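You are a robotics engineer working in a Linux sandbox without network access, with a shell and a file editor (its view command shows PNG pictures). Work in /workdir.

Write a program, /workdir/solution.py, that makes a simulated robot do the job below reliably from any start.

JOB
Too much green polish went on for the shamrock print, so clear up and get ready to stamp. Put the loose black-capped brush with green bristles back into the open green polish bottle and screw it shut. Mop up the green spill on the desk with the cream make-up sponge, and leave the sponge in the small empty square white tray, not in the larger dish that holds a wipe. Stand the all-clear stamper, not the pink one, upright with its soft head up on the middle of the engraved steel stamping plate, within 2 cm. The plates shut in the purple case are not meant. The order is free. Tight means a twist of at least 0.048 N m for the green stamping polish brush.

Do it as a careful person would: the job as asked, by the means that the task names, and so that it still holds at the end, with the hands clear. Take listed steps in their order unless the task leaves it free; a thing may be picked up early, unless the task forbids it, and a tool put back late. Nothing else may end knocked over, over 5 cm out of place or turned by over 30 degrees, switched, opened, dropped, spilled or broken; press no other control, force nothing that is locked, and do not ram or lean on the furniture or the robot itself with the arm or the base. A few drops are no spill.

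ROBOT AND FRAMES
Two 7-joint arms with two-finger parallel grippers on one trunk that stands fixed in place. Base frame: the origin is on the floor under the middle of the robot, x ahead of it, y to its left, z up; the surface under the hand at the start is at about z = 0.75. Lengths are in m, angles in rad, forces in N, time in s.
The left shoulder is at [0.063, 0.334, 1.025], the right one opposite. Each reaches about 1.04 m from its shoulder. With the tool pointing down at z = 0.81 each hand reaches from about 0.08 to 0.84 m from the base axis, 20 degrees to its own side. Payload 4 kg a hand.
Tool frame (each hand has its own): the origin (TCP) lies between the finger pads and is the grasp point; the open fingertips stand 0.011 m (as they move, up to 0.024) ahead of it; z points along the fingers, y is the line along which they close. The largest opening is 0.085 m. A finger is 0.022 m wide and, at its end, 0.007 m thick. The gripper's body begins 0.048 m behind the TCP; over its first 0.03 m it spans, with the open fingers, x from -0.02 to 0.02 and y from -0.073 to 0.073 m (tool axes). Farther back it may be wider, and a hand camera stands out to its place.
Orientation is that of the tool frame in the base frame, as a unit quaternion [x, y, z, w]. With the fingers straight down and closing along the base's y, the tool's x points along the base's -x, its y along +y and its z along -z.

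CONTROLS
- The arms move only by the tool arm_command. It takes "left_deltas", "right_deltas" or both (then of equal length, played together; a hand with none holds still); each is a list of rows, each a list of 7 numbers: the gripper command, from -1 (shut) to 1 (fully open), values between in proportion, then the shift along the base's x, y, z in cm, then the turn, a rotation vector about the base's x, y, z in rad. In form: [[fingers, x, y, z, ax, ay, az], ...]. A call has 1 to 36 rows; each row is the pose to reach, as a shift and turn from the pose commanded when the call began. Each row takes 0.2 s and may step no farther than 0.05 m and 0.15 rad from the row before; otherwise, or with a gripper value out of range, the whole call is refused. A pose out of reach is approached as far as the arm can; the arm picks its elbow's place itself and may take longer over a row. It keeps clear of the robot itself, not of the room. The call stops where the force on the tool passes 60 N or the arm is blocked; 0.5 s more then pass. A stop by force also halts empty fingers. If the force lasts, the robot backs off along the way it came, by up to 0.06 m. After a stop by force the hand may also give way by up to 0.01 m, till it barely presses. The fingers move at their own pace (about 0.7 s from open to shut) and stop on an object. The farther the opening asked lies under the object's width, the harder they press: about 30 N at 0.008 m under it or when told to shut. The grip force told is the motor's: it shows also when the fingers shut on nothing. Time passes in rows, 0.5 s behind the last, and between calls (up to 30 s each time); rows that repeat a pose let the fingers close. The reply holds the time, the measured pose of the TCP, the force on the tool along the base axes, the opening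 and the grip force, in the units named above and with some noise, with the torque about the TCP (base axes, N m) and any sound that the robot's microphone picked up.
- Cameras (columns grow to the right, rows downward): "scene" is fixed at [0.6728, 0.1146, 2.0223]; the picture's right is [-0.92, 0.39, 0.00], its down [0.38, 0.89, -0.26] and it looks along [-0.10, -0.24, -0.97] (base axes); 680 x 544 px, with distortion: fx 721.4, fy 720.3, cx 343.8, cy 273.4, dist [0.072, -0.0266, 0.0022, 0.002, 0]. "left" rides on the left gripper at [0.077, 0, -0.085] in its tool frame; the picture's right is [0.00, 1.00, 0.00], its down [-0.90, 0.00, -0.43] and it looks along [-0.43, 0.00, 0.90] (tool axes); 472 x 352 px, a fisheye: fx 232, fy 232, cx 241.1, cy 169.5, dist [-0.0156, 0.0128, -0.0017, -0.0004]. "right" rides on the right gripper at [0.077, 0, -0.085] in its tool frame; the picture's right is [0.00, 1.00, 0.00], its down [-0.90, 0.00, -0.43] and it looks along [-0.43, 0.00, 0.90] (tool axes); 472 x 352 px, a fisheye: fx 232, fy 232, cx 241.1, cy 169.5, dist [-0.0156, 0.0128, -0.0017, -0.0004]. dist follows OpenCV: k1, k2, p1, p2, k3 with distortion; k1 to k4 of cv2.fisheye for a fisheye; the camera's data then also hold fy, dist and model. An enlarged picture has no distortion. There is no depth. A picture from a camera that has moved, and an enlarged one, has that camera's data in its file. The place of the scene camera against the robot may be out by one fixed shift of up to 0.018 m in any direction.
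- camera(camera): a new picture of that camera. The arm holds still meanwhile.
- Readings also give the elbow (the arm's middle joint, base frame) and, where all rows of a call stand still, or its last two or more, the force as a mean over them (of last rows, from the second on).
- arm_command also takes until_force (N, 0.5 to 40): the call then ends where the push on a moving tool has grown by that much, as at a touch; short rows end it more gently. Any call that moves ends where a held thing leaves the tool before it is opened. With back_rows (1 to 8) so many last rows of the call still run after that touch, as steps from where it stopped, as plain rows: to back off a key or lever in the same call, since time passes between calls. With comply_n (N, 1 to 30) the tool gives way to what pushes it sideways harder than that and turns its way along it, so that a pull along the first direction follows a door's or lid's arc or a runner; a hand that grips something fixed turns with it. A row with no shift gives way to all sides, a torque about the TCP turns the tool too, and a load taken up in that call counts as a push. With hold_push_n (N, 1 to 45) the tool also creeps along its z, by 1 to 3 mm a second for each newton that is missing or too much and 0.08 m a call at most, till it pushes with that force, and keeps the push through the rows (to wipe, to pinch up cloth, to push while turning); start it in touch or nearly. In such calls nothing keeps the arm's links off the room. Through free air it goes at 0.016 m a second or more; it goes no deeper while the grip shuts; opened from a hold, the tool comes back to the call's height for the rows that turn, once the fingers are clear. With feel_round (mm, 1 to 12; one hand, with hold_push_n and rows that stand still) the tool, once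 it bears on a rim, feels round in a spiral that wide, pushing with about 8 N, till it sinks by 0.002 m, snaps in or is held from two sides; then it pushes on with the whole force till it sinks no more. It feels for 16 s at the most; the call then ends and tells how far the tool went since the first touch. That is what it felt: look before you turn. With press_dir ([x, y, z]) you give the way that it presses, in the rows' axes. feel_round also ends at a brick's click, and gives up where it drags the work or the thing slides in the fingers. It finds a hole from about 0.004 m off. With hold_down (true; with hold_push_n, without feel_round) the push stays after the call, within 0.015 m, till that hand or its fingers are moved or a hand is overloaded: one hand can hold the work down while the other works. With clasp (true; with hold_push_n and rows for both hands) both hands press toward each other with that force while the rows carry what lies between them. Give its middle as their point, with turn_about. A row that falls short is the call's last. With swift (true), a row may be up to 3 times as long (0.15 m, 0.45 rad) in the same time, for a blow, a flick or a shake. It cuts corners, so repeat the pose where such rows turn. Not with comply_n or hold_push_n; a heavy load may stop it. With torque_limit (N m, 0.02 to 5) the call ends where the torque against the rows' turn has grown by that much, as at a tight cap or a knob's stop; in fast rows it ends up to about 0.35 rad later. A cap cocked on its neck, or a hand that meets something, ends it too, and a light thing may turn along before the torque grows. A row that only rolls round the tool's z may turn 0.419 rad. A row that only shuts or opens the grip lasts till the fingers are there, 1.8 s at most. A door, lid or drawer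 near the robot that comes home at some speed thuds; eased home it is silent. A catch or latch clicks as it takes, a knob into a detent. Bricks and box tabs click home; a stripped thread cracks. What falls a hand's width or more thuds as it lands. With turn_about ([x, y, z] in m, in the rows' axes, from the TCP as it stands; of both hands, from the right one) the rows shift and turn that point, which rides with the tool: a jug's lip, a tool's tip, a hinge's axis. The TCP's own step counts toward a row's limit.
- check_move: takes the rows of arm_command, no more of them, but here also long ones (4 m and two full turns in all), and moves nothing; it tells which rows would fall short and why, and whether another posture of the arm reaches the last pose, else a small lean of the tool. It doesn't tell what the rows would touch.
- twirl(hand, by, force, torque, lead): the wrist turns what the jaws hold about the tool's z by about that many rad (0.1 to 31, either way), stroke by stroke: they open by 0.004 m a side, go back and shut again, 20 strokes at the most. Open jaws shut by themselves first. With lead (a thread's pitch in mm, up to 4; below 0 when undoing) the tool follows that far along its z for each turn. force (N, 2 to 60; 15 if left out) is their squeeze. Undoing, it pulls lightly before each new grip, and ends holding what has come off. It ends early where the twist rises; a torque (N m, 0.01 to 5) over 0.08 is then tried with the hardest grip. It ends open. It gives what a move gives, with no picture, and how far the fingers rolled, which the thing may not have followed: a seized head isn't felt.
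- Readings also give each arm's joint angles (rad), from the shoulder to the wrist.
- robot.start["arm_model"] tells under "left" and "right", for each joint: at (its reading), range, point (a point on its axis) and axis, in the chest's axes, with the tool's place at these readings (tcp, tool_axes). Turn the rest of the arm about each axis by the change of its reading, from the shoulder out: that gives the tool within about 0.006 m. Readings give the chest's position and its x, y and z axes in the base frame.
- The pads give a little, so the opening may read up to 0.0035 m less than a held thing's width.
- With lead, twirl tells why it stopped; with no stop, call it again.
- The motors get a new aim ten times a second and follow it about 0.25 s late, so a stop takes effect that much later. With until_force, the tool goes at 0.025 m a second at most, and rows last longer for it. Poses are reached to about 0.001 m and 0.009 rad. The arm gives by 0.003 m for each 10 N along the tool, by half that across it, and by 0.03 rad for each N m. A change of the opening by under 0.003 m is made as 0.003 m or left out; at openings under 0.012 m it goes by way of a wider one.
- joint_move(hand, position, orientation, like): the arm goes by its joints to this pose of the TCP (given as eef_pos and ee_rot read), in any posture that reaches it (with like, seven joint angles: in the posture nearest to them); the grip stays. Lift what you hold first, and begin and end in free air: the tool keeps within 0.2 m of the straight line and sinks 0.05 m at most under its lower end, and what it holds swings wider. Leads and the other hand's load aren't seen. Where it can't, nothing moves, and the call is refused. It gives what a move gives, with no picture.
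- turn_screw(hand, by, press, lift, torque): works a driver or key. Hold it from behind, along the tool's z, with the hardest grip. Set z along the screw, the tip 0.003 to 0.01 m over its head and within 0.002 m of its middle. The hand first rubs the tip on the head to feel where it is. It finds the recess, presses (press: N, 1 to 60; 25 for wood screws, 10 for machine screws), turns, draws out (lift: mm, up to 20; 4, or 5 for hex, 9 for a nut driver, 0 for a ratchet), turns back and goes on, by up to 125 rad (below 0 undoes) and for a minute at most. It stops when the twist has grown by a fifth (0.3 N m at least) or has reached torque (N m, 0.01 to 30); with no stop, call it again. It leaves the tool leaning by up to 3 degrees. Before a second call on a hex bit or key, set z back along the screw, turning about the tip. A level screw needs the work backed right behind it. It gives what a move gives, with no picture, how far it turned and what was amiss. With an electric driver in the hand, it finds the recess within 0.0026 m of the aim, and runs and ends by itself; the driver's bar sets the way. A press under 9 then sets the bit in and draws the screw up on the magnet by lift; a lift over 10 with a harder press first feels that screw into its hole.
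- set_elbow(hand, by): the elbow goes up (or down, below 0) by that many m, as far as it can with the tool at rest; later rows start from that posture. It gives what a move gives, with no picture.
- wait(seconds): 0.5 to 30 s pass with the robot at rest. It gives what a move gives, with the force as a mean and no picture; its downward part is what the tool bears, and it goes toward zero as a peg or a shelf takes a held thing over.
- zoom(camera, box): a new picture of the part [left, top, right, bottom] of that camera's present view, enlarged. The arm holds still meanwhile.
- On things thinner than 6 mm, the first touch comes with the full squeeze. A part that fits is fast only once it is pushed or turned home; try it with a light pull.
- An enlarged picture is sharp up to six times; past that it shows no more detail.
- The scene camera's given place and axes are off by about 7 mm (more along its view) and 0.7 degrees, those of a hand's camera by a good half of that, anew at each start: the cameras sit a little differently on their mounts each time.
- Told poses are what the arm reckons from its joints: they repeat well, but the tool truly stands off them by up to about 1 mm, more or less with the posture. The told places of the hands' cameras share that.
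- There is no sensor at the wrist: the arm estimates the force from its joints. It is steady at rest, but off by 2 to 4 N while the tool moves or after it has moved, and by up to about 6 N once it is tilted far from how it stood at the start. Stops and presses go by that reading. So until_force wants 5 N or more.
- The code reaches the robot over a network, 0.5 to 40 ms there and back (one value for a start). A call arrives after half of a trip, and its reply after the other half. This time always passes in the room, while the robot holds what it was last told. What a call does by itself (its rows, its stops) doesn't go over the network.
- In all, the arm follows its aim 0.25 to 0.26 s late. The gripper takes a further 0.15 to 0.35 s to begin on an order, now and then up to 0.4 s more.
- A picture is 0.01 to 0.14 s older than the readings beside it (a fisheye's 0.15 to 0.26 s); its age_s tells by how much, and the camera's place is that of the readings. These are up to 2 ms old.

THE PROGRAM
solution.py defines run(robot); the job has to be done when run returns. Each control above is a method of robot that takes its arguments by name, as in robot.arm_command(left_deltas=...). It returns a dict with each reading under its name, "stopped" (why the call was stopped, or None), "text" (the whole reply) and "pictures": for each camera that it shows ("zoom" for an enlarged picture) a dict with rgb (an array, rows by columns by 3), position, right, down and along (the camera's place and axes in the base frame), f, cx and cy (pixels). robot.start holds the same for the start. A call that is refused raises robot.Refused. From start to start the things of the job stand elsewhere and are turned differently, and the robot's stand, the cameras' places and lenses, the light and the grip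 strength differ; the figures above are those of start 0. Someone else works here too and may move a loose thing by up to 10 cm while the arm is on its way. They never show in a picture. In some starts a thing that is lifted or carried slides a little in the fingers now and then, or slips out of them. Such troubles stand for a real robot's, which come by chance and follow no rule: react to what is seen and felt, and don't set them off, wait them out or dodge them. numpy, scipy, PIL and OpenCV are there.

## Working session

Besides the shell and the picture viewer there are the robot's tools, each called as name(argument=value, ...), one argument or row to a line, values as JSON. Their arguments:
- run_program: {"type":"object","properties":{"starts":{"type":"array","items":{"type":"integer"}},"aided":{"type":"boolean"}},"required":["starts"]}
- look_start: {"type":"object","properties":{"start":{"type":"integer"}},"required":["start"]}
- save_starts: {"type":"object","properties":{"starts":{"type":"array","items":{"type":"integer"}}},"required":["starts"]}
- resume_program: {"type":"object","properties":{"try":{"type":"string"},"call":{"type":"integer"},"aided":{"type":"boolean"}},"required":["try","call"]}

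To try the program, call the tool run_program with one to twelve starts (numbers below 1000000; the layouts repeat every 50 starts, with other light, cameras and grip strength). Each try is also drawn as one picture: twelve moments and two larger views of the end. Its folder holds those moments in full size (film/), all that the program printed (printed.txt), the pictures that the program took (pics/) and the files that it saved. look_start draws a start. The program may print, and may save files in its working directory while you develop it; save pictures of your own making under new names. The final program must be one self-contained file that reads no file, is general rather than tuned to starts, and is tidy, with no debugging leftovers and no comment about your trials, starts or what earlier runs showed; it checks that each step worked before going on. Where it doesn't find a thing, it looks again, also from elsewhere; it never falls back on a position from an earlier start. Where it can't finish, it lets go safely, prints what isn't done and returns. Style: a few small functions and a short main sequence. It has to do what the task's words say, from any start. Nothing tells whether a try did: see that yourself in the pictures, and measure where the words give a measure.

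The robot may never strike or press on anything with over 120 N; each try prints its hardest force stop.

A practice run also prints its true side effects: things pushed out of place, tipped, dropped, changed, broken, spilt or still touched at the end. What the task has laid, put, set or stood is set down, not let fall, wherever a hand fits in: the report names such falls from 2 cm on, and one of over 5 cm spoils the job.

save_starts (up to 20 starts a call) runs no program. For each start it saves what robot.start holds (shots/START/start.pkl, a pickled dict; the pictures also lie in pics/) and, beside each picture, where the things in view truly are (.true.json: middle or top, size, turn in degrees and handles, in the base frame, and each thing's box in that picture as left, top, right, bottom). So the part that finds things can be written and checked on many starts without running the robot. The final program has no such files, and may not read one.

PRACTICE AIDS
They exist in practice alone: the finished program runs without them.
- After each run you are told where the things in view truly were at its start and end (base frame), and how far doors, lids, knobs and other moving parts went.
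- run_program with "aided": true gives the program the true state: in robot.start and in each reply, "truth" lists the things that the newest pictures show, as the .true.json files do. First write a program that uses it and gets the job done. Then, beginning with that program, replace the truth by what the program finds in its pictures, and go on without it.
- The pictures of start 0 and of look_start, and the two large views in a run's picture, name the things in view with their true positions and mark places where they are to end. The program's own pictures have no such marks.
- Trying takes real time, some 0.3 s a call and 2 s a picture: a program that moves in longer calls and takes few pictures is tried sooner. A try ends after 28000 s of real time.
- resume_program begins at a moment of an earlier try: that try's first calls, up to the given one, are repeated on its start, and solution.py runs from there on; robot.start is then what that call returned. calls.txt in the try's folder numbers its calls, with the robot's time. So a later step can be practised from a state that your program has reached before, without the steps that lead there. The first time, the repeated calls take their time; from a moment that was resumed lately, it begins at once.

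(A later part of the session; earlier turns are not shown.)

run_program(
  starts=[66,117,168,219,270,321,372,424,475,526],
  aided=true,
)

```text
start 66: the program ran to its end; ended at 172 s after 126 calls; force stops 0; side effects: none; picture: runs/037_start66/film.png
truly, at the start (base frame, m): stamping polish bottle middle [0.622, -0.06, 0.768], turned 58.0 degrees; make-up sponge middle [0.46, 0.14, 0.761]; bead tray middle [0.481, -0.396, 0.755], turned -70.0 degrees; nail stamper middle [0.669, -0.283, 0.777], turned 91.0 degrees; spring stamping plate middle [0.718, -0.117, 0.753], turned -128.0 degrees; thirty second key middle [0.635, -0.585, 0.829], slid to -0.0 (shut 0.0, open 0.002); emery board middle [0.638, -0.51, 0.752], turned 0.0 degrees; small glass cup middle [0.77, -0.375, 0.765], turned -90.0 degrees; green stamping polish brush middle [0.711, -0.125, 0.762], turned 116.0 degrees; nail curing lamp middle [0.66, -0.63, 0.789], turned -90.0 degrees; clean-up brush middle [0.815, -0.409, 0.754], turned -86.0 degrees; flowered table mat middle [0.705, -0.1, 0.751], turned -90.0 degrees; wipe dish middle [0.69, 0.185, 0.754], turned -86.0 degrees; lint-free wipe middle [0.695, 0.182, 0.755], its own corners [[0.659, 0.211, 0.755], [0.669, 0.152, 0.755], [0.73, 0.154, 0.755], [0.72, 0.213, 0.755]], 100% lying open; sixty second key middle [0.635, -0.675, 0.829], slid to -0.0 (shut 0.0, open 0.002); polish mixer switch middle [0.864, -0.426, 0.794], slid to 0.0 (shut 0.0, open 0.009)
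truly, at the end (base frame, m): stamping polish bottle middle [0.622, -0.06, 0.768], turned 58.0 degrees; make-up sponge middle [0.46, 0.14, 0.761]; bead tray middle [0.481, -0.396, 0.755], turned -70.0 degrees; nail stamper middle [0.669, -0.283, 0.777], turned 91.0 degrees; spring stamping plate middle [0.718, -0.117, 0.753], turned -128.0 degrees; flowered table mat middle [0.705, -0.1, 0.751], turned -90.0 degrees; green stamping polish brush middle [0.711, -0.125, 0.762], turned 116.0 degrees; scraper card middle [0.755, 0.048, 0.752], turned -12.0 degrees; lint-free wipe middle [0.695, 0.182, 0.755], its own corners [[0.659, 0.211, 0.755], [0.669, 0.152, 0.755], [0.73, 0.154, 0.755], [0.72, 0.213, 0.755]], 100% lying open; wipe dish middle [0.69, 0.185, 0.754], turned -86.0 degrees; remover pump lid middle [0.807, 0.19, 0.849], turned to 0.1 degrees (shut 0.0, open 150.0); gold stamping polish brush middle [0.94, -0.072, 0.786], turned -84.0 degrees; black stamping polish brush middle [0.94, -0.016, 0.786], turned -93.0 degrees; remover pump bottle middle [0.811, 0.19, 0.8], turned -90.0 degrees; red stamping polish brush middle [0.94, -0.128, 0.786], turned -75.0 degrees; stamping polish bottle middle [0.94, -0.072, 0.775], turned -84.0 degrees
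truly, parts that move: thirty second key slides from 0 (shut) to 2 (open) mm: -0 at the start, -0 to -0 on the way, -0 at the end; sixty second key slides from 0 (shut) to 2 (open) mm: -0 at the start, -0 to -0 on the way, -0 at the end; polish mixer switch slides from 0 (shut) to 9 (open) mm: 0 at the start, 0 to 0 on the way, 0 at the end; polish mixer cup slides from 0 (shut) to 3 (open) mm: -0 at the start, -0 to -0 on the way, -0 at the end; remover pump lid turns from 0 (shut) to 150 (open) degrees: 0.1 at the start, 0.1 to 0.1 on the way, 0.1 at the end; plate case lid turns from 0 (shut) to 110 (open) degrees: -0 at the start, -0 to -0 on the way, -0 at the end
[30] get_bearings: the left hand can't reach [ 0.7  -0.08  0.89]
[62] get_bearings: the left hand can't reach [ 0.7  -0.08  0.89]
[94] get_bearings: the left hand can't reach [ 0.7  -0.08  0.89]
[126] get_bearings: the left hand can't reach [ 0.7  -0.08  0.89]
[126] Nothing is done: the desk couldn't be looked over.

start 117: the program ran to its end; ended at 171 s after 126 calls; force stops 0; side effects: none; picture: runs/037_start117/film.png
truly, at the start (base frame, m): stamping polish bottle middle [0.658, -0.216, 0.768], turned 107.0 degrees; make-up sponge middle [0.51, 0.14, 0.761]; bead tray middle [0.485, -0.347, 0.755], turned 134.0 degrees; nail stamper middle [0.855, -0.164, 0.777], turned 137.0 degrees; spring stamping plate middle [0.768, -0.117, 0.753], turned -128.0 degrees; wipe dish middle [0.74, 0.185, 0.754], turned -86.0 degrees; lint-free wipe middle [0.745, 0.182, 0.755], its own corners [[0.709, 0.211, 0.755], [0.719, 0.152, 0.755], [0.78, 0.154, 0.755], [0.77, 0.213, 0.755]], 100% lying open; thirty second key middle [0.685, -0.585, 0.829], slid to -0.0 (shut 0.0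, open 0.002); emery board middle [0.688, -0.51, 0.752], turned 0.0 degrees; small hand towel middle [0.713, 0.338, 0.753], its own corners [[0.613, 0.441, 0.753], [0.607, 0.244, 0.753], [0.806, 0.238, 0.753], [0.812, 0.435, 0.753]], 100% lying open; remover pump lid middle [0.857, 0.19, 0.849], turned to 0.1 degrees (shut 0.0, open 150.0); small glass cup middle [0.82, -0.375, 0.765], turned -90.0 degrees; scraper card middle [0.805, 0.048, 0.752], turned -12.0 degrees; nail curing lamp middle [0.71, -0.63, 0.789], turned -90.0 degrees; remover pump bottle middle [0.861, 0.19, 0.8], turned -90.0 degrees; sixty second key middle [0.685, -0.675, 0.829], slid to -0.0 (shut 0.0, open 0.002)
truly, at the end (base frame, m): stamping polish bottle middle [0.658, -0.216, 0.768], turned 107.0 degrees; make-up sponge middle [0.51, 0.14, 0.761]; bead tray middle [0.485, -0.347, 0.755], turned 134.0 degrees; nail stamper middle [0.855, -0.164, 0.777], turned 137.0 degrees; spring stamping plate middle [0.768, -0.117, 0.753], turned -128.0 degrees; flowered table mat middle [0.755, -0.1, 0.751], turned -90.0 degrees; green stamping polish brush middle [0.761, -0.125, 0.762], turned 116.0 degrees; scraper card middle [0.805, 0.048, 0.752], turned -12.0 degrees; lint-free wipe middle [0.745, 0.182, 0.755], its own corners [[0.709, 0.211, 0.755], [0.719, 0.152, 0.755], [0.78, 0.154, 0.755], [0.77, 0.213, 0.755]], 100% lying open; wipe dish middle [0.74, 0.185, 0.754], turned -86.0 degrees; remover pump lid middle [0.857, 0.19, 0.849], turned to 0.1 degrees (shut 0.0, open 150.0); remover pump bottle middle [0.861, 0.19, 0.8], turned -90.0 degrees; gold stamping polish brush middle [0.99, -0.072, 0.786], turned -84.0 degrees; black stamping polish brush middle [0.99, -0.016, 0.786],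 turned -93.0 degrees; red stamping polish brush middle [0.99, -0.128, 0.786], turned -75.0 degrees; stamping polish bottle middle [0.99, -0.072, 0.775], turned -84.0 degrees
truly, parts that move: thirty second key slides from 0 (shut) to 2 (open) mm: -0 at the start, -0 to -0 on the way, -0 at the end; remover pump lid turns from 0 (shut) to 150 (open) degrees: 0.1 at the start, 0.1 to 0.1 on the way, 0.1 at the end; sixty second key slides from 0 (shut) to 2 (open) mm: -0 at the start, -0 to -0 on the way, -0 at the end; polish mixer switch slides from 0 (shut) to 9 (open) mm: 0 at the start, 0 to 0 on the way, 0 at the end
[30] get_bearings: the left hand can't reach [ 0.7  -0.08  0.89]
[62] get_bearings: the left hand can't reach [ 0.7  -0.08  0.89]
[94] get_bearings: the left hand can't reach [ 0.7  -0.08  0.89]
[126] get_bearings: the left hand can't reach [ 0.7  -0.08  0.89]
[126] Nothing is done: the desk couldn't be looked over.

start 168: the program ran to its end; ended at 171 s after 126 calls; force stops 0; side effects: none; picture: runs/037_start168/film.png
truly, at the start (base frame, m): stamping polish bottle middle [0.664, -0.04, 0.768], turned -177.0 degrees; make-up sponge middle [0.51, 0.09, 0.761]; bead tray middle [0.445, -0.367, 0.755], turned 49.0 degrees; nail stamper middle [0.824, -0.347, 0.777], turned -54.0 degrees; spring stamping plate middle [0.768, -0.167, 0.753], turned -128.0 degrees; wipe dish middle [0.74, 0.135, 0.754], turned -86.0 degrees; lint-free wipe middle [0.745, 0.132, 0.755], its own corners [[0.709, 0.161, 0.755], [0.719, 0.102, 0.755], [0.78, 0.104, 0.755], [0.77, 0.163, 0.755]], 100% lying open; thirty second key middle [0.685, -0.635, 0.829], slid to -0.0 (shut 0.0, open 0.002); emery board middle [0.688,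 -0.56, 0.752], turned 0.0 degrees; small hand towel middle [0.713, 0.288, 0.753], its own corners [[0.613, 0.391, 0.753], [0.607, 0.194, 0.753], [0.806, 0.188, 0.753], [0.812, 0.385, 0.753]], 100% lying open; remover pump lid middle [0.857, 0.14, 0.849], turned to 0.1 degrees (shut 0.0, open 150.0); small glass cup middle [0.82, -0.425, 0.765], turned -90.0 degrees; nail curing lamp middle [0.71, -0.68, 0.789], turned -90.0 degrees; remover pump bottle middle [0.861, 0.14, 0.8], turned -90.0 degrees; sixty second key middle [0.685, -0.725, 0.829], slid to -0.0 (shut 0.0, open 0.002); scraper card middle [0.805, -0.002, 0.752], turned -12.0 degrees
truly, at the end (base frame, m): stamping polish bottle middle [0.664, -0.04, 0.768], turned -177.0 degrees; make-up sponge middle [0.51, 0.09, 0.761]; bead tray middle [0.445, -0.367, 0.755], turned 49.0 degrees; nail stamper middle [0.824, -0.347, 0.777], turned -54.0 degrees; spring stamping plate middle [0.768, -0.167, 0.753], turned -128.0 degrees; flowered table mat middle [0.755, -0.15, 0.751], turned -90.0 degrees; scraper card middle [0.805, -0.002, 0.752], turned -12.0 degrees; green stamping polish brush middle [0.761, -0.175, 0.762], turned 116.0 degrees; lint-free wipe middle [0.745, 0.132, 0.755], its own corners [[0.709, 0.161, 0.755], [0.719, 0.102, 0.755], [0.78, 0.104, 0.755], [0.77, 0.163, 0.755]], 100% lying open; wipe dish middle [0.74, 0.135, 0.754], turned -86.0 degrees; remover pump lid middle [0.857, 0.14, 0.849], turned to 0.1 degrees (shut 0.0, open 150.0); remover pump bottle middle [0.861, 0.14, 0.8], turned -90.0 degrees; black stamping polish brush middle [0.99, -0.066, 0.786], turned -93.0 degrees; lint roller middle [0.922, 0.18, 0.776], turned -90.0 degrees; white stamping polish brush middle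 [0.99, -0.01, 0.786], turned -102.0 degrees; gold stamping polish brush middle [0.99, -0.122, 0.786], turned -84.0 degrees
truly, parts that move: thirty second key slides from 0 (shut) to 2 (open) mm: -0 at the start, -0 to -0 on the way, -0 at the end; remover pump lid turns from 0 (shut) to 150 (open) degrees: 0.1 at the start, 0.1 to 0.1 on the way, 0.1 at the end; sixty second key slides from 0 (shut) to 2 (open) mm: -0 at the start, -0 to -0 on the way, -0 at the end
[30] get_bearings: the left hand can't reach [ 0.7  -0.08  0.89]
[62] get_bearings: the left hand can't reach [ 0.7  -0.08  0.89]
[94] get_bearings: the left hand can't reach [ 0.7  -0.08  0.89]
[126] get_bearings: the left hand can't reach [ 0.7  -0.08  0.89]
[126] Nothing is done: the desk couldn't be looked over.

start 219: the program ran to its end; ended at 170 s after 126 calls; force stops 0; side effects: none; picture: runs/037_start219/film.png
truly, at the start (base frame, m): stamping polish bottle middle [0.606, -0.189, 0.768], turned 48.0 degrees; make-up sponge middle [0.41, 0.14, 0.761]; bead tray middle [0.336, -0.139, 0.755], turned 0.0 degrees; nail stamper middle [0.545, -0.131, 0.777], turned -94.0 degrees; spring stamping plate middle [0.668, -0.117, 0.753], turned -128.0 degrees; remover pump lid middle [0.757, 0.19, 0.849], turned to 0.1 degrees (shut 0.0, open 150.0); lint-free wipe middle [0.645, 0.182, 0.755], its own corners [[0.609, 0.211, 0.755], [0.619, 0.152, 0.755], [0.68, 0.154, 0.755], [0.67, 0.213, 0.755]], 100% lying open; wipe dish middle [0.64, 0.185, 0.754], turned -86.0 degrees; remover pump bottle middle [0.761, 0.19, 0.8], turned -90.0 degrees; scraper card middle [0.705, 0.048, 0.752], turned -12.0 degrees; small hand towel middle [0.613, 0.338, 0.753],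 its own corners [[0.513, 0.441, 0.753], [0.507, 0.244, 0.753], [0.706, 0.238, 0.753], [0.712, 0.435, 0.753]], 100% lying open; green stamping polish brush middle [0.661, -0.125, 0.762], turned 116.0 degrees; emery board middle [0.588, -0.51, 0.752], turned 0.0 degrees; small glass cup middle [0.72, -0.375, 0.765], turned -90.0 degrees; flowered table mat middle [0.655, -0.1, 0.751], turned -90.0 degrees; thirty second key middle [0.585, -0.585, 0.829], slid to -0.0 (shut 0.0, open 0.002)
truly, at the end (base frame, m): stamping polish bottle middle [0.606, -0.189, 0.768], turned 48.0 degrees; make-up sponge middle [0.41, 0.14, 0.761]; bead tray middle [0.336, -0.139, 0.755], turned 0.0 degrees; nail stamper middle [0.545, -0.131, 0.777], turned -94.0 degrees; spring stamping plate middle [0.668, -0.117, 0.753], turned -128.0 degrees; green stamping polish brush middle [0.661, -0.125, 0.762], turned 116.0 degrees; flowered table mat middle [0.655, -0.1, 0.751], turned -90.0 degrees; scraper card middle [0.705, 0.048, 0.752], turned -12.0 degrees; gold stamping polish brush middle [0.89, -0.072, 0.786], turned -84.0 degrees; black stamping polish brush middle [0.89, -0.016, 0.786], turned -93.0 degrees; red stamping polish brush middle [0.89, -0.128, 0.786], turned -75.0 degrees; stamping polish bottle middle [0.89, -0.072, 0.775], turned -84.0 degrees; stamping polish bottle middle [0.89, -0.016, 0.775], turned -93.0 degrees; white stamping polish brush middle [0.89, 0.04, 0.786], turned -102.0 degrees; remover pump lid middle [0.757, 0.19, 0.849], turned to 0.1 degrees (shut 0.0, open 150.0); stamping polish bottle middle [0.89, -0.128, 0.775], turned -75.0 degrees
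truly, parts that move: remover pump lid turns from 0 (shut) to 150 (open) degrees: 0.1 at the start, 0.1 to 0.1 on the way, 0.1 at the end; thirty second key slides from 0 (shut) to 2 (open) mm: -0 at the start, -0 to -0 on the way, -0 at the end; plate case lid turns from 0 (shut) to 110 (open) degrees: -0 at the start, -0 to -0 on the way, -0 at the end; sixty second key slides from 0 (shut) to 2 (open) mm: -0 at the start, -0 to -0 on the way, -0 at the end
[30] get_bearings: the left hand can't reach [ 0.7  -0.08  0.89]
[62] get_bearings: the left hand can't reach [ 0.7  -0.08  0.89]
[94] get_bearings: the left hand can't reach [ 0.7  -0.08  0.89]
[126] get_bearings: the left hand can't reach [ 0.7  -0.08  0.89]
[126] Nothing is done: the desk couldn't be looked over.

start 270: the program ran to its end; ended at 172 s after 126 calls; force stops 0; side effects: none; picture: runs/037_start270/film.png
truly, at the start (base frame, m): stamping polish bottle middle [0.643, -0.145, 0.768], turned -43.0 degrees; make-up sponge middle [0.46, 0.19, 0.761]; bead tray middle [0.338, 0.021, 0.755], turned -45.0 degrees; nail stamper middle [0.673, -0.203, 0.777], turned -122.0 degrees; spring stamping plate middle [0.718, -0.067, 0.753], turned -128.0 degrees; wipe dish middle [0.69, 0.235, 0.754], turned -86.0 degrees; lint-free wipe middle [0.695, 0.232, 0.755], its own corners [[0.659, 0.261, 0.755], [0.669, 0.202, 0.755], [0.73, 0.204, 0.755], [0.72, 0.263, 0.755]], 100% lying open; thirty second key middle [0.635, -0.535, 0.829], slid to -0.0 (shut 0.0, open 0.002); emery board middle [0.638, -0.46, 0.752], turned 0.0 degrees; green stamping polish brush middle [0.711, -0.075, 0.762], turned 116.0 degrees; small glass cup middle [0.77, -0.325, 0.765], turned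 -90.0 degrees; flowered table mat middle [0.705, -0.05, 0.751], turned -90.0 degrees; scraper card middle [0.755, 0.098, 0.752], turned -12.0 degrees; remover pump lid middle [0.807, 0.24, 0.849], turned to 0.1 degrees (shut 0.0, open 150.0); small hand towel middle [0.663, 0.388, 0.753], its own corners [[0.563, 0.491, 0.753], [0.557, 0.294, 0.753], [0.756, 0.288, 0.753], [0.762, 0.485, 0.753]], 100% lying open
truly, at the end (base frame, m): stamping polish bottle middle [0.643, -0.145, 0.768], turned -43.0 degrees; make-up sponge middle [0.46, 0.19, 0.761]; bead tray middle [0.338, 0.021, 0.755], turned -45.0 degrees; nail stamper middle [0.673, -0.203, 0.777], turned -122.0 degrees; spring stamping plate middle [0.718, -0.067, 0.753], turned -128.0 degrees; green stamping polish brush middle [0.711, -0.075, 0.762], turned 116.0 degrees; flowered table mat middle [0.705, -0.05, 0.751], turned -90.0 degrees; scraper card middle [0.755, 0.098, 0.752], turned -12.0 degrees; gold stamping polish brush middle [0.94, -0.022, 0.786], turned -84.0 degrees; red stamping polish brush middle [0.94, -0.078, 0.786], turned -75.0 degrees; black stamping polish brush middle [0.94, 0.034, 0.786], turned -93.0 degrees; stamping polish bottle middle [0.94, -0.022, 0.775], turned -84.0 degrees; stamping polish bottle middle [0.94, -0.078, 0.775], turned -75.0 degrees; stamping polish bottle middle [0.94, 0.034, 0.775], turned -93.0 degrees; lint-free wipe middle [0.695, 0.232, 0.755], its own corners [[0.659, 0.261, 0.755], [0.669, 0.202, 0.755], [0.73, 0.204, 0.755], [0.72, 0.263, 0.755]], 100% lying open; wipe dish middle [0.69, 0.235, 0.754], turned -86.0 degrees
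truly, parts that move: thirty second key slides from 0 (shut) to 2 (open) mm: -0 at the start, -0 to -0 on the way, -0 at the end; remover pump lid turns from 0 (shut) to 150 (open) degrees: 0.1 at the start, 0.1 to 0.1 on the way, 0.1 at the end; sixty second key slides from 0 (shut) to 2 (open) mm: -0 at the start, -0 to -0 on the way, -0 at the end
[30] get_bearings: the left hand can't reach [ 0.7  -0.08  0.89]
[62] get_bearings: the left hand can't reach [ 0.7  -0.08  0.89]
[94] get_bearings: the left hand can't reach [ 0.7  -0.08  0.89]
[126] get_bearings: the left hand can't reach [ 0.7  -0.08  0.89]
[126] Nothing is done: the desk couldn't be looked over.

start 321: the program ran to its end; ended at 173 s after 126 calls; force stops 0; side effects: none; picture: runs/037_start321/film.png
truly, at the start (base frame, m): stamping polish bottle middle [0.723, -0.157, 0.768], turned 133.0 degrees; make-up sponge middle [0.46, 0.19, 0.761]; bead tray middle [0.507, -0.341, 0.755], turned 76.0 degrees; nail stamper middle [0.807, -0.17, 0.777], turned 140.0 degrees; spring stamping plate middle [0.718, -0.067, 0.753], turned -128.0 degrees; thirty second key middle [0.635, -0.535, 0.829], slid to -0.0 (shut 0.0, open 0.002); wipe dish middle [0.69, 0.235, 0.754], turned -86.0 degrees; lint-free wipe middle [0.695, 0.232, 0.755], its own corners [[0.659, 0.261, 0.755], [0.669, 0.202, 0.755], [0.73, 0.204, 0.755], [0.72, 0.263, 0.755]], 100% lying open; emery board middle [0.638, -0.46, 0.752], turned 0.0 degrees; flowered table mat middle [0.705, -0.05, 0.751], turned -90.0 degrees; green stamping polish brush middle [0.711, -0.075, 0.762], turned 115.0 degrees; scraper card middle [0.755, 0.098, 0.752], turned -12.0 degrees; small glass cup middle [0.77,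 -0.325, 0.765], turned -90.0 degrees; remover pump lid middle [0.807, 0.24, 0.849], turned to 0.1 degrees (shut 0.0, open 150.0)
truly, at the end (base frame, m): stamping polish bottle middle [0.723, -0.157, 0.768], turned 133.0 degrees; make-up sponge middle [0.46, 0.19, 0.761]; bead tray middle [0.507, -0.341, 0.755], turned 76.0 degrees; nail stamper middle [0.807, -0.17, 0.777], turned 140.0 degrees; spring stamping plate middle [0.718, -0.067, 0.753], turned -128.0 degrees; green stamping polish brush middle [0.711, -0.075, 0.762], turned 115.0 degrees; flowered table mat middle [0.705, -0.05, 0.751], turned -90.0 degrees; scraper card middle [0.755, 0.098, 0.752], turned -12.0 degrees; gold stamping polish brush middle [0.94, -0.022, 0.786], turned -84.0 degrees; red stamping polish brush middle [0.94, -0.078, 0.786], turned -75.0 degrees; black stamping polish brush middle [0.94, 0.034, 0.786], turned -93.0 degrees; stamping polish bottle middle [0.94, -0.022, 0.775], turned -84.0 degrees; stamping polish bottle middle [0.94, -0.078, 0.775], turned -75.0 degrees; stamping polish bottle middle [0.94, 0.034, 0.775], turned -93.0 degrees; lint-free wipe middle [0.695, 0.232, 0.755], its own corners [[0.659, 0.261, 0.755], [0.669, 0.202, 0.755], [0.73, 0.204, 0.755], [0.72, 0.263, 0.755]], 100% lying open; wipe dish middle [0.69, 0.235, 0.754], turned -86.0 degrees
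truly, parts that move: thirty second key slides from 0 (shut) to 2 (open) mm: -0 at the start, -0 to -0 on the way, -0 at the end; remover pump lid turns from 0 (shut) to 150 (open) degrees: 0.1 at the start, 0.1 to 0.1 on the way, 0.1 at the end; sixty second key slides from 0 (shut) to 2 (open) mm: -0 at the start, -0 to -0 on the way, -0 at the end
[30] get_bearings: the left hand can't reach [ 0.7  -0.08  0.89]
[62] get_bearings: the left hand can't reach [ 0.7  -0.08  0.89]
[94] get_bearings: the left hand can't reach [ 0.7  -0.08  0.89]
[126] get_bearings: the left hand can't reach [ 0.7  -0.08  0.89]
[126] Nothing is done: the desk couldn't be looked over.

start 372: the program ran to its end; ended at 172 s after 126 calls; force stops 0; side effects: none; picture: runs/037_start372/film.png
truly, at the start (base frame, m): stamping polish bottle middle [0.788, -0.199, 0.768], turned -24.0 degrees; make-up sponge middle [0.51, 0.14, 0.761]; bead tray middle [0.5, -0.267, 0.755], turned 18.0 degrees; nail stamper middle [0.645, -0.173, 0.777], turned -110.0 degrees; spring stamping plate middle [0.768, -0.117, 0.753], turned -128.0 degrees; wipe dish middle [0.74, 0.185, 0.754], turned -86.0 degrees; lint-free wipe middle [0.745, 0.182, 0.755], its own corners [[0.709, 0.211, 0.755], [0.719, 0.152, 0.755], [0.78, 0.154, 0.755], [0.77, 0.213, 0.755]], 100% lying open; small hand towel middle [0.713, 0.338, 0.753], its own corners [[0.613, 0.441, 0.753], [0.607, 0.244, 0.753], [0.806, 0.238, 0.753], [0.812, 0.435, 0.753]], 100% lying open; thirty second key middle [0.685, -0.585, 0.829], slid to -0.0 (shut 0.0, open 0.002); remover pump lid middle [0.857, 0.19, 0.849], turned to 0.1 degrees (shut 0.0, open 150.0); emery board middle [0.688, -0.51, 0.752], turned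 0.0 degrees; scraper card middle [0.805, 0.048, 0.752], turned -12.0 degrees; remover pump bottle middle [0.861, 0.19, 0.8], turned -90.0 degrees; sixty second key middle [0.685, -0.675, 0.829], slid to -0.0 (shut 0.0, open 0.002); nail curing lamp middle [0.71, -0.63, 0.789], turned -90.0 degrees; small glass cup middle [0.82, -0.375, 0.765], turned -90.0 degrees
truly, at the end (base frame, m): stamping polish bottle middle [0.788, -0.199, 0.768], turned -24.0 degrees; make-up sponge middle [0.51, 0.14, 0.761]; bead tray middle [0.5, -0.267, 0.755], turned 18.0 degrees; nail stamper middle [0.645, -0.173, 0.777], turned -110.0 degrees; spring stamping plate middle [0.768, -0.117, 0.753], turned -128.0 degrees; flowered table mat middle [0.755, -0.1, 0.751], turned -90.0 degrees; green stamping polish brush middle [0.761, -0.125, 0.762], turned 116.0 degrees; scraper card middle [0.805, 0.048, 0.752], turned -12.0 degrees; lint-free wipe middle [0.745, 0.182, 0.755], its own corners [[0.709, 0.211, 0.755], [0.719, 0.152, 0.755], [0.78, 0.154, 0.755], [0.77, 0.213, 0.755]], 100% lying open; wipe dish middle [0.74, 0.185, 0.754], turned -86.0 degrees; remover pump lid middle [0.857, 0.19, 0.849], turned to 0.1 degrees (shut 0.0, open 150.0); gold stamping polish brush middle [0.99, -0.072, 0.786], turned -84.0 degrees; black stamping polish brush middle [0.99, -0.016, 0.786], turned -93.0 degrees; red stamping polish brush middle [0.99, -0.128, 0.786], turned -75.0 degrees; stamping polish bottle middle [0.99, -0.072, 0.775], turned -84.0 degrees; stamping polish bottle middle [0.99, -0.016, 0.775], turned -93.0 degrees
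truly, parts that move: thirty second key slides from 0 (shut) to 2 (open) mm: -0 at the start, -0 to -0 on the way, -0 at the end; remover pump lid turns from 0 (shut) to 150 (open) degrees: 0.1 at the start, 0.1 to 0.1 on the way, 0.1 at the end; sixty second key slides from 0 (shut) to 2 (open) mm: -0 at the start, -0 to -0 on the way, -0 at the end
[30] get_bearings: the left hand can't reach [ 0.7  -0.08  0.89]
[62] get_bearings: the left hand can't reach [ 0.7  -0.08  0.89]
[94] get_bearings: the left hand can't reach [ 0.7  -0.08  0.89]
[126] get_bearings: the left hand can't reach [ 0.7  -0.08  0.89]
[126] Nothing is done: the desk couldn't be looked over.

start 424: the program ran to its end; ended at 172 s after 126 calls; force stops 0; side effects: none; picture: runs/037_start424/film.png
truly, at the start (base frame, m): stamping polish bottle middle [0.775, -0.153, 0.768], turned -127.0 degrees; make-up sponge middle [0.46, 0.14, 0.761]; bead tray middle [0.47, -0.407, 0.755], turned -56.0 degrees; nail stamper middle [0.602, -0.096, 0.777], turned 114.0 degrees; spring stamping plate middle [0.718, -0.117, 0.753], turned -128.0 degrees; wipe dish middle [0.69, 0.185, 0.754], turned -86.0 degrees; lint-free wipe middle [0.695, 0.182, 0.755], its own corners [[0.659, 0.211, 0.755], [0.669, 0.152, 0.755], [0.73, 0.154, 0.755], [0.72, 0.213, 0.755]], 100% lying open; remover pump lid middle [0.807, 0.19, 0.849], turned to 0.1 degrees (shut 0.0, open 150.0); thirty second key middle [0.635, -0.585, 0.829], slid to -0.0 (shut 0.0, open 0.002); scraper card middle [0.755, 0.048, 0.752], turned -12.0 degrees; emery board middle [0.638, -0.51, 0.752], turned 0.0 degrees; small hand towel middle [0.662, 0.338, 0.753], its own corners [[0.563, 0.442, 0.753], [0.557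, 0.244, 0.753], [0.756, 0.238, 0.753], [0.762, 0.435, 0.753]], 100% lying open; remover pump bottle middle [0.811, 0.19, 0.8], turned -90.0 degrees; small glass cup middle [0.77, -0.375, 0.765], turned -90.0 degrees; flowered table mat middle [0.705, -0.1, 0.751], turned -90.0 degrees; green stamping polish brush middle [0.711, -0.125, 0.762], turned 116.0 degrees
truly, at the end (base frame, m): stamping polish bottle middle [0.775, -0.153, 0.768], turned -127.0 degrees; make-up sponge middle [0.46, 0.14, 0.761]; bead tray middle [0.47, -0.407, 0.755], turned -56.0 degrees; nail stamper middle [0.602, -0.096, 0.777], turned 114.0 degrees; spring stamping plate middle [0.718, -0.117, 0.753], turned -128.0 degrees; flowered table mat middle [0.705, -0.1, 0.751], turned -90.0 degrees; green stamping polish brush middle [0.711, -0.125, 0.762], turned 116.0 degrees; scraper card middle [0.755, 0.048, 0.752], turned -12.0 degrees; lint-free wipe middle [0.695, 0.182, 0.755], its own corners [[0.659, 0.211, 0.755], [0.669, 0.152, 0.755], [0.73, 0.154, 0.755], [0.72, 0.213, 0.755]], 100% lying open; wipe dish middle [0.69, 0.185, 0.754], turned -86.0 degrees; remover pump lid middle [0.807, 0.19, 0.849], turned to 0.1 degrees (shut 0.0, open 150.0); gold stamping polish brush middle [0.94, -0.072, 0.786], turned -84.0 degrees; black stamping polish brush middle [0.94, -0.016, 0.786], turned -93.0 degrees; remover pump bottle middle [0.811, 0.19, 0.8], turned -90.0 degrees; red stamping polish brush middle [0.94, -0.128, 0.786], turned -75.0 degrees; stamping polish bottle middle [0.94, -0.072, 0.775], turned -84.0 degrees
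truly, parts that move: remover pump lid turns from 0 (shut) to 150 (open) degrees: 0.1 at the start, 0.1 to 0.1 on the way, 0.1 at the end; thirty second key slides from 0 (shut) to 2 (open) mm: -0 at the start, -0 to -0 on the way, -0 at the end; sixty second key slides from 0 (shut) to 2 (open) mm: -0 at the start, -0 to -0 on the way, -0 at the end; polish mixer switch slides from 0 (shut) to 9 (open) mm: 0 at the start, 0 to 0 on the way, 0 at the end; plate case lid turns from 0 (shut) to 110 (open) degrees: -0 at the start, -0 to -0 on the way, -0 at the end
[30] get_bearings: the left hand can't reach [ 0.7  -0.08  0.89]
[62] get_bearings: the left hand can't reach [ 0.7  -0.08  0.89]
[94] get_bearings: the left hand can't reach [ 0.7  -0.08  0.89]
[126] get_bearings: the left hand can't reach [ 0.7  -0.08  0.89]
[126] Nothing is done: the desk couldn't be looked over.

start 475: the program ran to its end; ended at 170 s after 126 calls; force stops 0; side effects: none; picture: runs/037_start475/film.png
truly, at the start (base frame, m): stamping polish bottle middle [0.749, -0.298, 0.768], turned -41.0 degrees; make-up sponge middle [0.46, 0.09, 0.761]; bead tray middle [0.323, -0.431, 0.755], turned -163.0 degrees; nail stamper middle [0.706, -0.057, 0.777], turned 165.0 degrees; spring stamping plate middle [0.718, -0.167, 0.753], turned -128.0 degrees; wipe dish middle [0.69, 0.135, 0.754], turned -86.0 degrees; lint-free wipe middle [0.695, 0.132, 0.755], its own corners [[0.659, 0.161, 0.755], [0.669, 0.102, 0.755], [0.73, 0.104, 0.755], [0.72, 0.163, 0.755]], 100% lying open; remover pump lid middle [0.807, 0.14, 0.849], turned to 0.1 degrees (shut 0.0, open 150.0); small hand towel middle [0.663, 0.288, 0.753], its own corners [[0.563, 0.391, 0.753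], [0.557, 0.194, 0.753], [0.756, 0.188, 0.753], [0.762, 0.385, 0.753]], 100% lying open; remover pump bottle middle [0.811, 0.14, 0.8], turned -90.0 degrees; scraper card middle [0.755, -0.002, 0.752], turned -12.0 degrees; green stamping polish brush middle [0.711, -0.175, 0.762], turned 115.0 degrees; flowered table mat middle [0.705, -0.15, 0.751], turned -90.0 degrees; lint roller middle [0.872, 0.18, 0.776], turned -90.0 degrees; emery board middle [0.638, -0.56, 0.752], turned 0.0 degrees; small glass cup middle [0.77, -0.425, 0.765], turned -90.0 degrees
truly, at the end (base frame, m): stamping polish bottle middle [0.749, -0.298, 0.768], turned -41.0 degrees; make-up sponge middle [0.46, 0.09, 0.761]; bead tray middle [0.323, -0.431, 0.755], turned -163.0 degrees; nail stamper middle [0.706, -0.057, 0.777], turned 165.0 degrees; spring stamping plate middle [0.718, -0.167, 0.753], turned -128.0 degrees; scraper card middle [0.755, -0.002, 0.752], turned -12.0 degrees; flowered table mat middle [0.705, -0.15, 0.751], turned -90.0 degrees; green stamping polish brush middle [0.711, -0.175, 0.762], turned 115.0 degrees; lint-free wipe middle [0.695, 0.132, 0.755], its own corners [[0.659, 0.161, 0.755], [0.669, 0.102, 0.755], [0.73, 0.104, 0.755], [0.72, 0.163, 0.755]], 100% lying open; wipe dish middle [0.69, 0.135, 0.754], turned -86.0 degrees; remover pump lid middle [0.807, 0.14, 0.849], turned to 0.1 degrees (shut 0.0, open 150.0); remover pump bottle middle [0.811, 0.14, 0.8], turned -90.0 degrees; black stamping polish brush middle [0.94, -0.066, 0.786], turned -93.0 degrees; white stamping polish brush middle [0.94, -0.01, 0.786], turned -102.0 degrees; gold stamping polish brush middle [0.94, -0.122, 0.786], turned -84.0 degrees; stamping polish bottle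 middle [0.94, -0.066, 0.775], turned -93.0 degrees
truly, parts that move: remover pump lid turns from 0 (shut) to 150 (open) degrees: 0.1 at the start, 0.1 to 0.1 on the way, 0.1 at the end; plate case lid turns from 0 (shut) to 110 (open) degrees: -0 at the start, -0 to -0 on the way, -0 at the end; thirty second key slides from 0 (shut) to 2 (open) mm: -0 at the start, -0 to -0 on the way, -0 at the end
[30] get_bearings: the left hand can't reach [ 0.7  -0.08  0.89]
[62] get_bearings: the left hand can't reach [ 0.7  -0.08  0.89]
[94] get_bearings: the left hand can't reach [ 0.7  -0.08  0.89]
[126] get_bearings: the left hand can't reach [ 0.7  -0.08  0.89]
[126] Nothing is done: the desk couldn't be looked over.

start 526: the program ran to its end; ended at 174 s after 126 calls; force stops 0; side effects: none; picture: runs/037_start526/film.png
truly, at the start (base frame, m): stamping polish bottle middle [0.62, -0.116, 0.768], turned 17.0 degrees; make-up sponge middle [0.46, 0.14, 0.761]; bead tray middle [0.377, -0.111, 0.755], turned 68.0 degrees; nail stamper middle [0.779, -0.213, 0.777], turned -32.0 degrees; spring stamping plate middle [0.718, -0.117, 0.753], turned -128.0 degrees; green stamping polish brush middle [0.711, -0.125, 0.762], turned 116.0 degrees; flowered table mat middle [0.705, -0.1, 0.751], turned -90.0 degrees; emery board middle [0.638, -0.51, 0.752], turned 0.0 degrees; thirty second key middle [0.635, -0.585, 0.829], slid to -0.0 (shut 0.0, open 0.002); wipe dish middle [0.69, 0.185, 0.754], turned -86.0 degrees; lint-free wipe middle [0.695, 0.182, 0.755], its own corners [[0.659, 0.211, 0.755], [0.669, 0.152, 0.755], [0.73, 0.154, 0.755], [0.72, 0.213, 0.755]], 100% lying open; small glass cup middle [0.77, -0.375, 0.765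], turned -90.0 degrees; remover pump lid middle [0.807, 0.19, 0.849], turned to 0.1 degrees (shut 0.0, open 150.0); scraper card middle [0.755, 0.048, 0.752], turned -12.0 degrees
truly, at the end (base frame, m): stamping polish bottle middle [0.62, -0.116, 0.768], turned 17.0 degrees; make-up sponge middle [0.46, 0.14, 0.761]; bead tray middle [0.377, -0.111, 0.755], turned 68.0 degrees; nail stamper middle [0.779, -0.213, 0.777], turned -32.0 degrees; spring stamping plate middle [0.718, -0.117, 0.753], turned -128.0 degrees; flowered table mat middle [0.705, -0.1, 0.751], turned -90.0 degrees; green stamping polish brush middle [0.711, -0.125, 0.762], turned 116.0 degrees; scraper card middle [0.755, 0.048, 0.752], turned -12.0 degrees; lint-free wipe middle [0.695, 0.182, 0.755], its own corners [[0.659, 0.211, 0.755], [0.669, 0.152, 0.755], [0.73, 0.154, 0.755], [0.72, 0.213, 0.755]], 100% lying open; wipe dish middle [0.69, 0.185, 0.754], turned -86.0 degrees; remover pump lid middle [0.807, 0.19, 0.849], turned to 0.1 degrees (shut 0.0, open 150.0); gold stamping polish brush middle [0.94, -0.072, 0.786], turned -84.0 degrees; black stamping polish brush middle [0.94, -0.016, 0.786], turned -93.0 degrees; remover pump bottle middle [0.811, 0.19, 0.8], turned -90.0 degrees; red stamping polish brush middle [0.94, -0.128, 0.786], turned -75.0 degrees; stamping polish bottle middle [0.94, -0.072, 0.775], turned -84.0 degrees
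truly, parts that move: thirty second key slides from 0 (shut) to 2 (open) mm: -0 at the start, -0 to -0 on the way, -0 at the end; remover pump lid turns from 0 (shut) to 150 (open) degrees: 0.1 at the start, 0.1 to 0.1 on the way, 0.1 at the end; plate case lid turns from 0 (shut) to 110 (open) degrees: -0 at the start, -0 to -0 on the way, -0 at the end; sixty second key slides from 0 (shut) to 2 (open) mm: -0 at the start, -0 to -0 on the way, -0 at the end
[30] get_bearings: the left hand can't reach [ 0.7  -0.08  0.89]
[62] get_bearings: the left hand can't reach [ 0.7  -0.08  0.89]
[94] get_bearings: the left hand can't reach [ 0.7  -0.08  0.89]
[126] get_bearings: the left hand can't reach [ 0.7  -0.08  0.89]
[126] Nothing is done: the desk couldn't be looked over.
```

```bash
cd /workdir && ls && wc -l src/*.py && cat build.sh && cat src/e_desk.py
```

```text
__pycache__
build.sh
dev
exp.sh
last.sh
montage.py
pics
runs
shots
solution.py
src
start0
sum.py
view
   97 src/a_geom.py
   94 src/b_view.py
  250 src/c_find.py
  131 src/d_hand.py
  188 src/e_desk.py
  335 src/f_jobs.py
 1095 total
#!/bin/sh
cd /workdir
cat src/?_*.py > solution.py
[ "$1" = dev ] && cat dev/debug.py >> solution.py
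python -m py_compile solution.py && wc -l solution.py
# ---------------------------------------------------------------- the desk: what is where, and moving among it

LEANS = rad(np.arange(0, 50, 5))
SURVEY = [  # x, the step outward from the hand's lane, z, heading (outward) and lean in degrees
    (0.40, 0.17, 0.95, 0, 0), (0.28, 0.17, 0.95, 0, -10), (0.28, 0, 0.95, 0, -10), (0.38, 0, 0.95, 0, 0),
    (0.48, 0, 0.95, 0, 0), (0.58, 0, 0.95, 0, 0), (0.68, 0, 0.95, 0, 10), (0.80, 0, 0.95, 0, 28),
    (0.62, -0.06, 0.92, 90, 0), (0.66, -0.03, 0.89, -90, 0), (0.70, -0.08, 0.89, -170, 0)]


class Desk:
    def __init__(self, robot):
        readings = dict(robot.start)
        self.mounts = np.zeros((2, 6))
        self.left = Hand(robot, "left", readings, self.mounts[0])
        self.right = Hand(robot, "right", readings, self.mounts[1])
        self.views = []             # the latest survey
        self.known = {}             # name: pose (x, y, angle or height)
        self.held = None            # name of what the right hand holds
        self.taken_at = None        # the pose in which it took that
        self.bottle_home = None     # where the bottle stood before the screwing
        self.mopped = self.tight = False

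    def survey(self):
        """Photograph the work area with both hands, from several sides and heights."""
        self.views = []
        self.right.grip(Hand.OPEN)
        self.right.park()
        for hand, y in ((self.left, 0.0), (self.right, -0.25)):
            for x, aside, z, heading, lean in SURVEY:
                hand.move(np.array([x, y + aside * hand.outward, z]), tool(rad(heading) * hand.outward, rad(lean)))
                self.views.append(hand.picture())
            hand.park()

    def look(self, point, half, back, height):
        """A close view of a point from the right hand, held `back` short of it."""
        hand = self.right
        poses = ((at_height(point, height) - (back + (height - point[2]) * np.tan(lean)) * level(way), tool(way, lean))
                 for lean in LEANS for way in bearing(point - hand.shoulder) + rad([0, 70, -70, 130]))
        pose = first((pose for pose in poses if hand.reaches(*pose)), "no place to look from")
        if self.held:
            self.carry(*pose)
        else:
            hand.rise(HOVER)
            hand.move(*pose)
        return hand.zoom(point, half)

    def sight(self, name, guess, height):
        """Look closely for a thing about this place, from two sides; gives its pose, or None."""
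        half = 0.085 if name == "plate" else 0.055
        for _ in range(2):
            views = [self.look(at_height(guess, 0.77), half, back, height) for back in (0.07, 0.0)]
            found = FINDERS[name](views, guess, half + 0.02)
            if not found or apart(found[0], self.right.shoulder) > 1.0:
                break
            if apart(found[0], guess) < 0.025:
                return found[0]
            guess = found[0]
        return None

    def leads(self, name):
        """Places where a thing may be: where it was last seen, then those that a survey and a look from above bear out."""
        seen = self.known.pop(name, None)
        if seen is not None:
            yield seen
        for fresh in ([False, True] if seen is None else [True]):
            if fresh:
                self.survey()
            guesses = FINDERS[name](self.views, *WORK_AREA)
            for guess in [guess for guess in guesses if apart(guess, self.right.shoulder) < 1.0][:4]:
                self.right.park()
                pose = self.sight(name, guess, HIGH)
                if pose is not None:
                    yield pose
        self.right.park()

    def locate(self, name):
        """A thing's present pose."""
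        if self.right.gap < 0.06:
            self.right.rise(HOVER)
            self.right.grip(Hand.OPEN)
        poses = (self.sight(name, lead, HOVER) for lead in self.leads(name))
        self.known[name] = first((pose for pose in poses if pose is not None), f"the {name} can't be found")
        return self.known[name].copy()

    def on_plate(self, points, margin):
        return "plate" in self.known and outside(points, self.known["plate"], PLATE_SIZE) < margin

    def floor(self, point):
        return PLATE if self.on_plate(at_height(point, 0), 0.012) else MAT

    def on_mat(self, points, margin):
        """Which of these points lie on the bare mat, `margin` from its edge, the plate and coloured things."""
        step = 0.002
        area = grid(*WORK_AREA, step, MAT)
        light = merged(self.views, lightness, area)
        mat = cv2.morphologyEx(((light > 0.1) & (light < 0.75)).astype(np.uint8), cv2.MORPH_CLOSE, np.ones((11, 11)))
        _, labels, stats, _ = cv2.connectedComponentsWithStats(mat)
        mat = (labels == 1 + stats[1:, cv2.CC_STAT_AREA].argmax()) & (merged(self.views, coloured, area) < 0.5)
        mat &= np.logical_not(self.on_plate(area, 0.002))
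        depth = cv2.distanceTransform(mat.astype(np.uint8), cv2.DIST_L2, 5) * step
        cells = np.clip(np.round((points - area[0, 0]) / step).astype(int)[..., :2], 0, len(area) - 1)
        return depth[cells[..., 0], cells[..., 1]] > margin

    def free_spots(self, near, name):
        """Places on the mat with room for a thing, the nearest first."""
        radius = BULK[name][0]
        spots = grid(near, 0.3, 0.015, MAT).reshape(-1, 3)
        spots = spots[self.on_mat(spots, radius + 0.012)]
        spots = [spot for spot in spots if self.room(spot[None], radius, name) > 0.035]
        return sorted(spots, key=lambda spot: apart(spot, near))

    def room(self, middles, radii, but):
        """The least room between these balls and the known things, but for the one named and the one held."""
        gaps = [np.hypot(np.maximum(apart(middles, self.known[name]) - radius, 0),
                         np.maximum(middles[:, 2] - top, 0)) - radii
                for name, (radius, top) in BULK.items() if name in self.known and name not in (but, self.held)]
        return np.min(gaps) if gaps else 1.0

    def fits(self, pos, rot, gap, name):
        """Whether the right hand can take up this pose at a thing without touching others."""
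        return self.right.reaches(pos, rot) and self.room(*hand_balls(pos, rot, gap), name) > 0.006

    def take(self, name, pos, rot, wide, narrow, width):
        """Come down on a thing with the gap `wide` and close to `narrow`; the fingers have to read about `width`."""
        hand = self.right
        hand.rise(HOVER)
        hand.move(at_height(pos, HOVER), rot)
        hand.grip(wide)
        hand.move(at_height(pos, min(pos[2] + 0.045, HOVER)), rot, step=0.015)
        if hand.lower(pos) > 0.003:
            raise Trouble(f"the fingers met something above the {name}")
        self.held, self.taken_at, hand.slipped = name, (pos, rot), False
        if abs(hand.grip(narrow) - width) > 0.005 or not hand.holds():
            raise Trouble(f"the fingers missed the {name}")

    def carry(self, pos, rot):
        """Take the held thing to a pose, round whatever stands in its way."""
        hand, start = self.right, (self.right.pos, self.right.rot)

        def room(pose):
            below = pose[0] - UP * (self.taken_at[0][2] - MAT)
            return min(self.room(*hand_balls(*pose, hand.read("opening")), self.held),
                       self.room(below[None] - 0.004 * UP + BULK[self.held][0] * UP, BULK[self.held][0], self.held),
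                       1.0 if hand.reaches(*pose) else -0.001)

        def worth(route):
            legs = list(zip([start, *route], route))
            tightest = min(room(pose) for leg in legs for pose in hand.between(*leg, 0.015))
            return 30 * min(tightest, 0.015) - sum(apart(a[0], b[0]) for a, b in legs)

        path = hand.between(start, (pos, rot), 0.01)
        middle, halfway = path[len(path) // 2]
        routes = [[(pos, rot)]]
        if min(map(room, path)) < 0.015:
            routes += [[(via, halfway), (pos, rot)] for via in grid(middle, 0.12, 0.03, middle[2]).reshape(-1, 3)]
        for pose in max(routes, key=worth):
            hand.move(*pose, step=0.015)

    def set_down(self, z, gap):
        """Lower the held thing till it stands or the TCP is at z, let go and draw back."""
        self.right.lower(at_height(self.right.pos, z))
        self.release(gap)

    def release(self, gap):
        self.known[self.held][:2] = self.right.pos[:2]
        self.right.grip(gap)
        self.held = None
        self.right.rise(HOVER)

    def put_back(self):
        """Lower the held thing where it was taken or, failing that, where it is."""
        hand, (pos, rot) = self.right, self.taken_at
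        with suppress(Trouble):
            if apart(hand.pos, pos) > 0.005:
                hand.rise(HOVER + 0.02 if self.held == "brush" else pos[2] + 0.015)
                self.carry(at_height(pos, min(hand.pos[2], HOVER)), rot)
        if hand.holds():
            hand.lower(at_height(hand.pos, pos[2]))

    def let_go(self):
        """Put down what may still be held, and clear the desk of both hands."""
        if self.held:
            if self.right.holds():
                self.put_back()
            self.release(max(self.right.read("opening"), 0.02) + 0.016)
        self.right.park()
        self.left.park()
```

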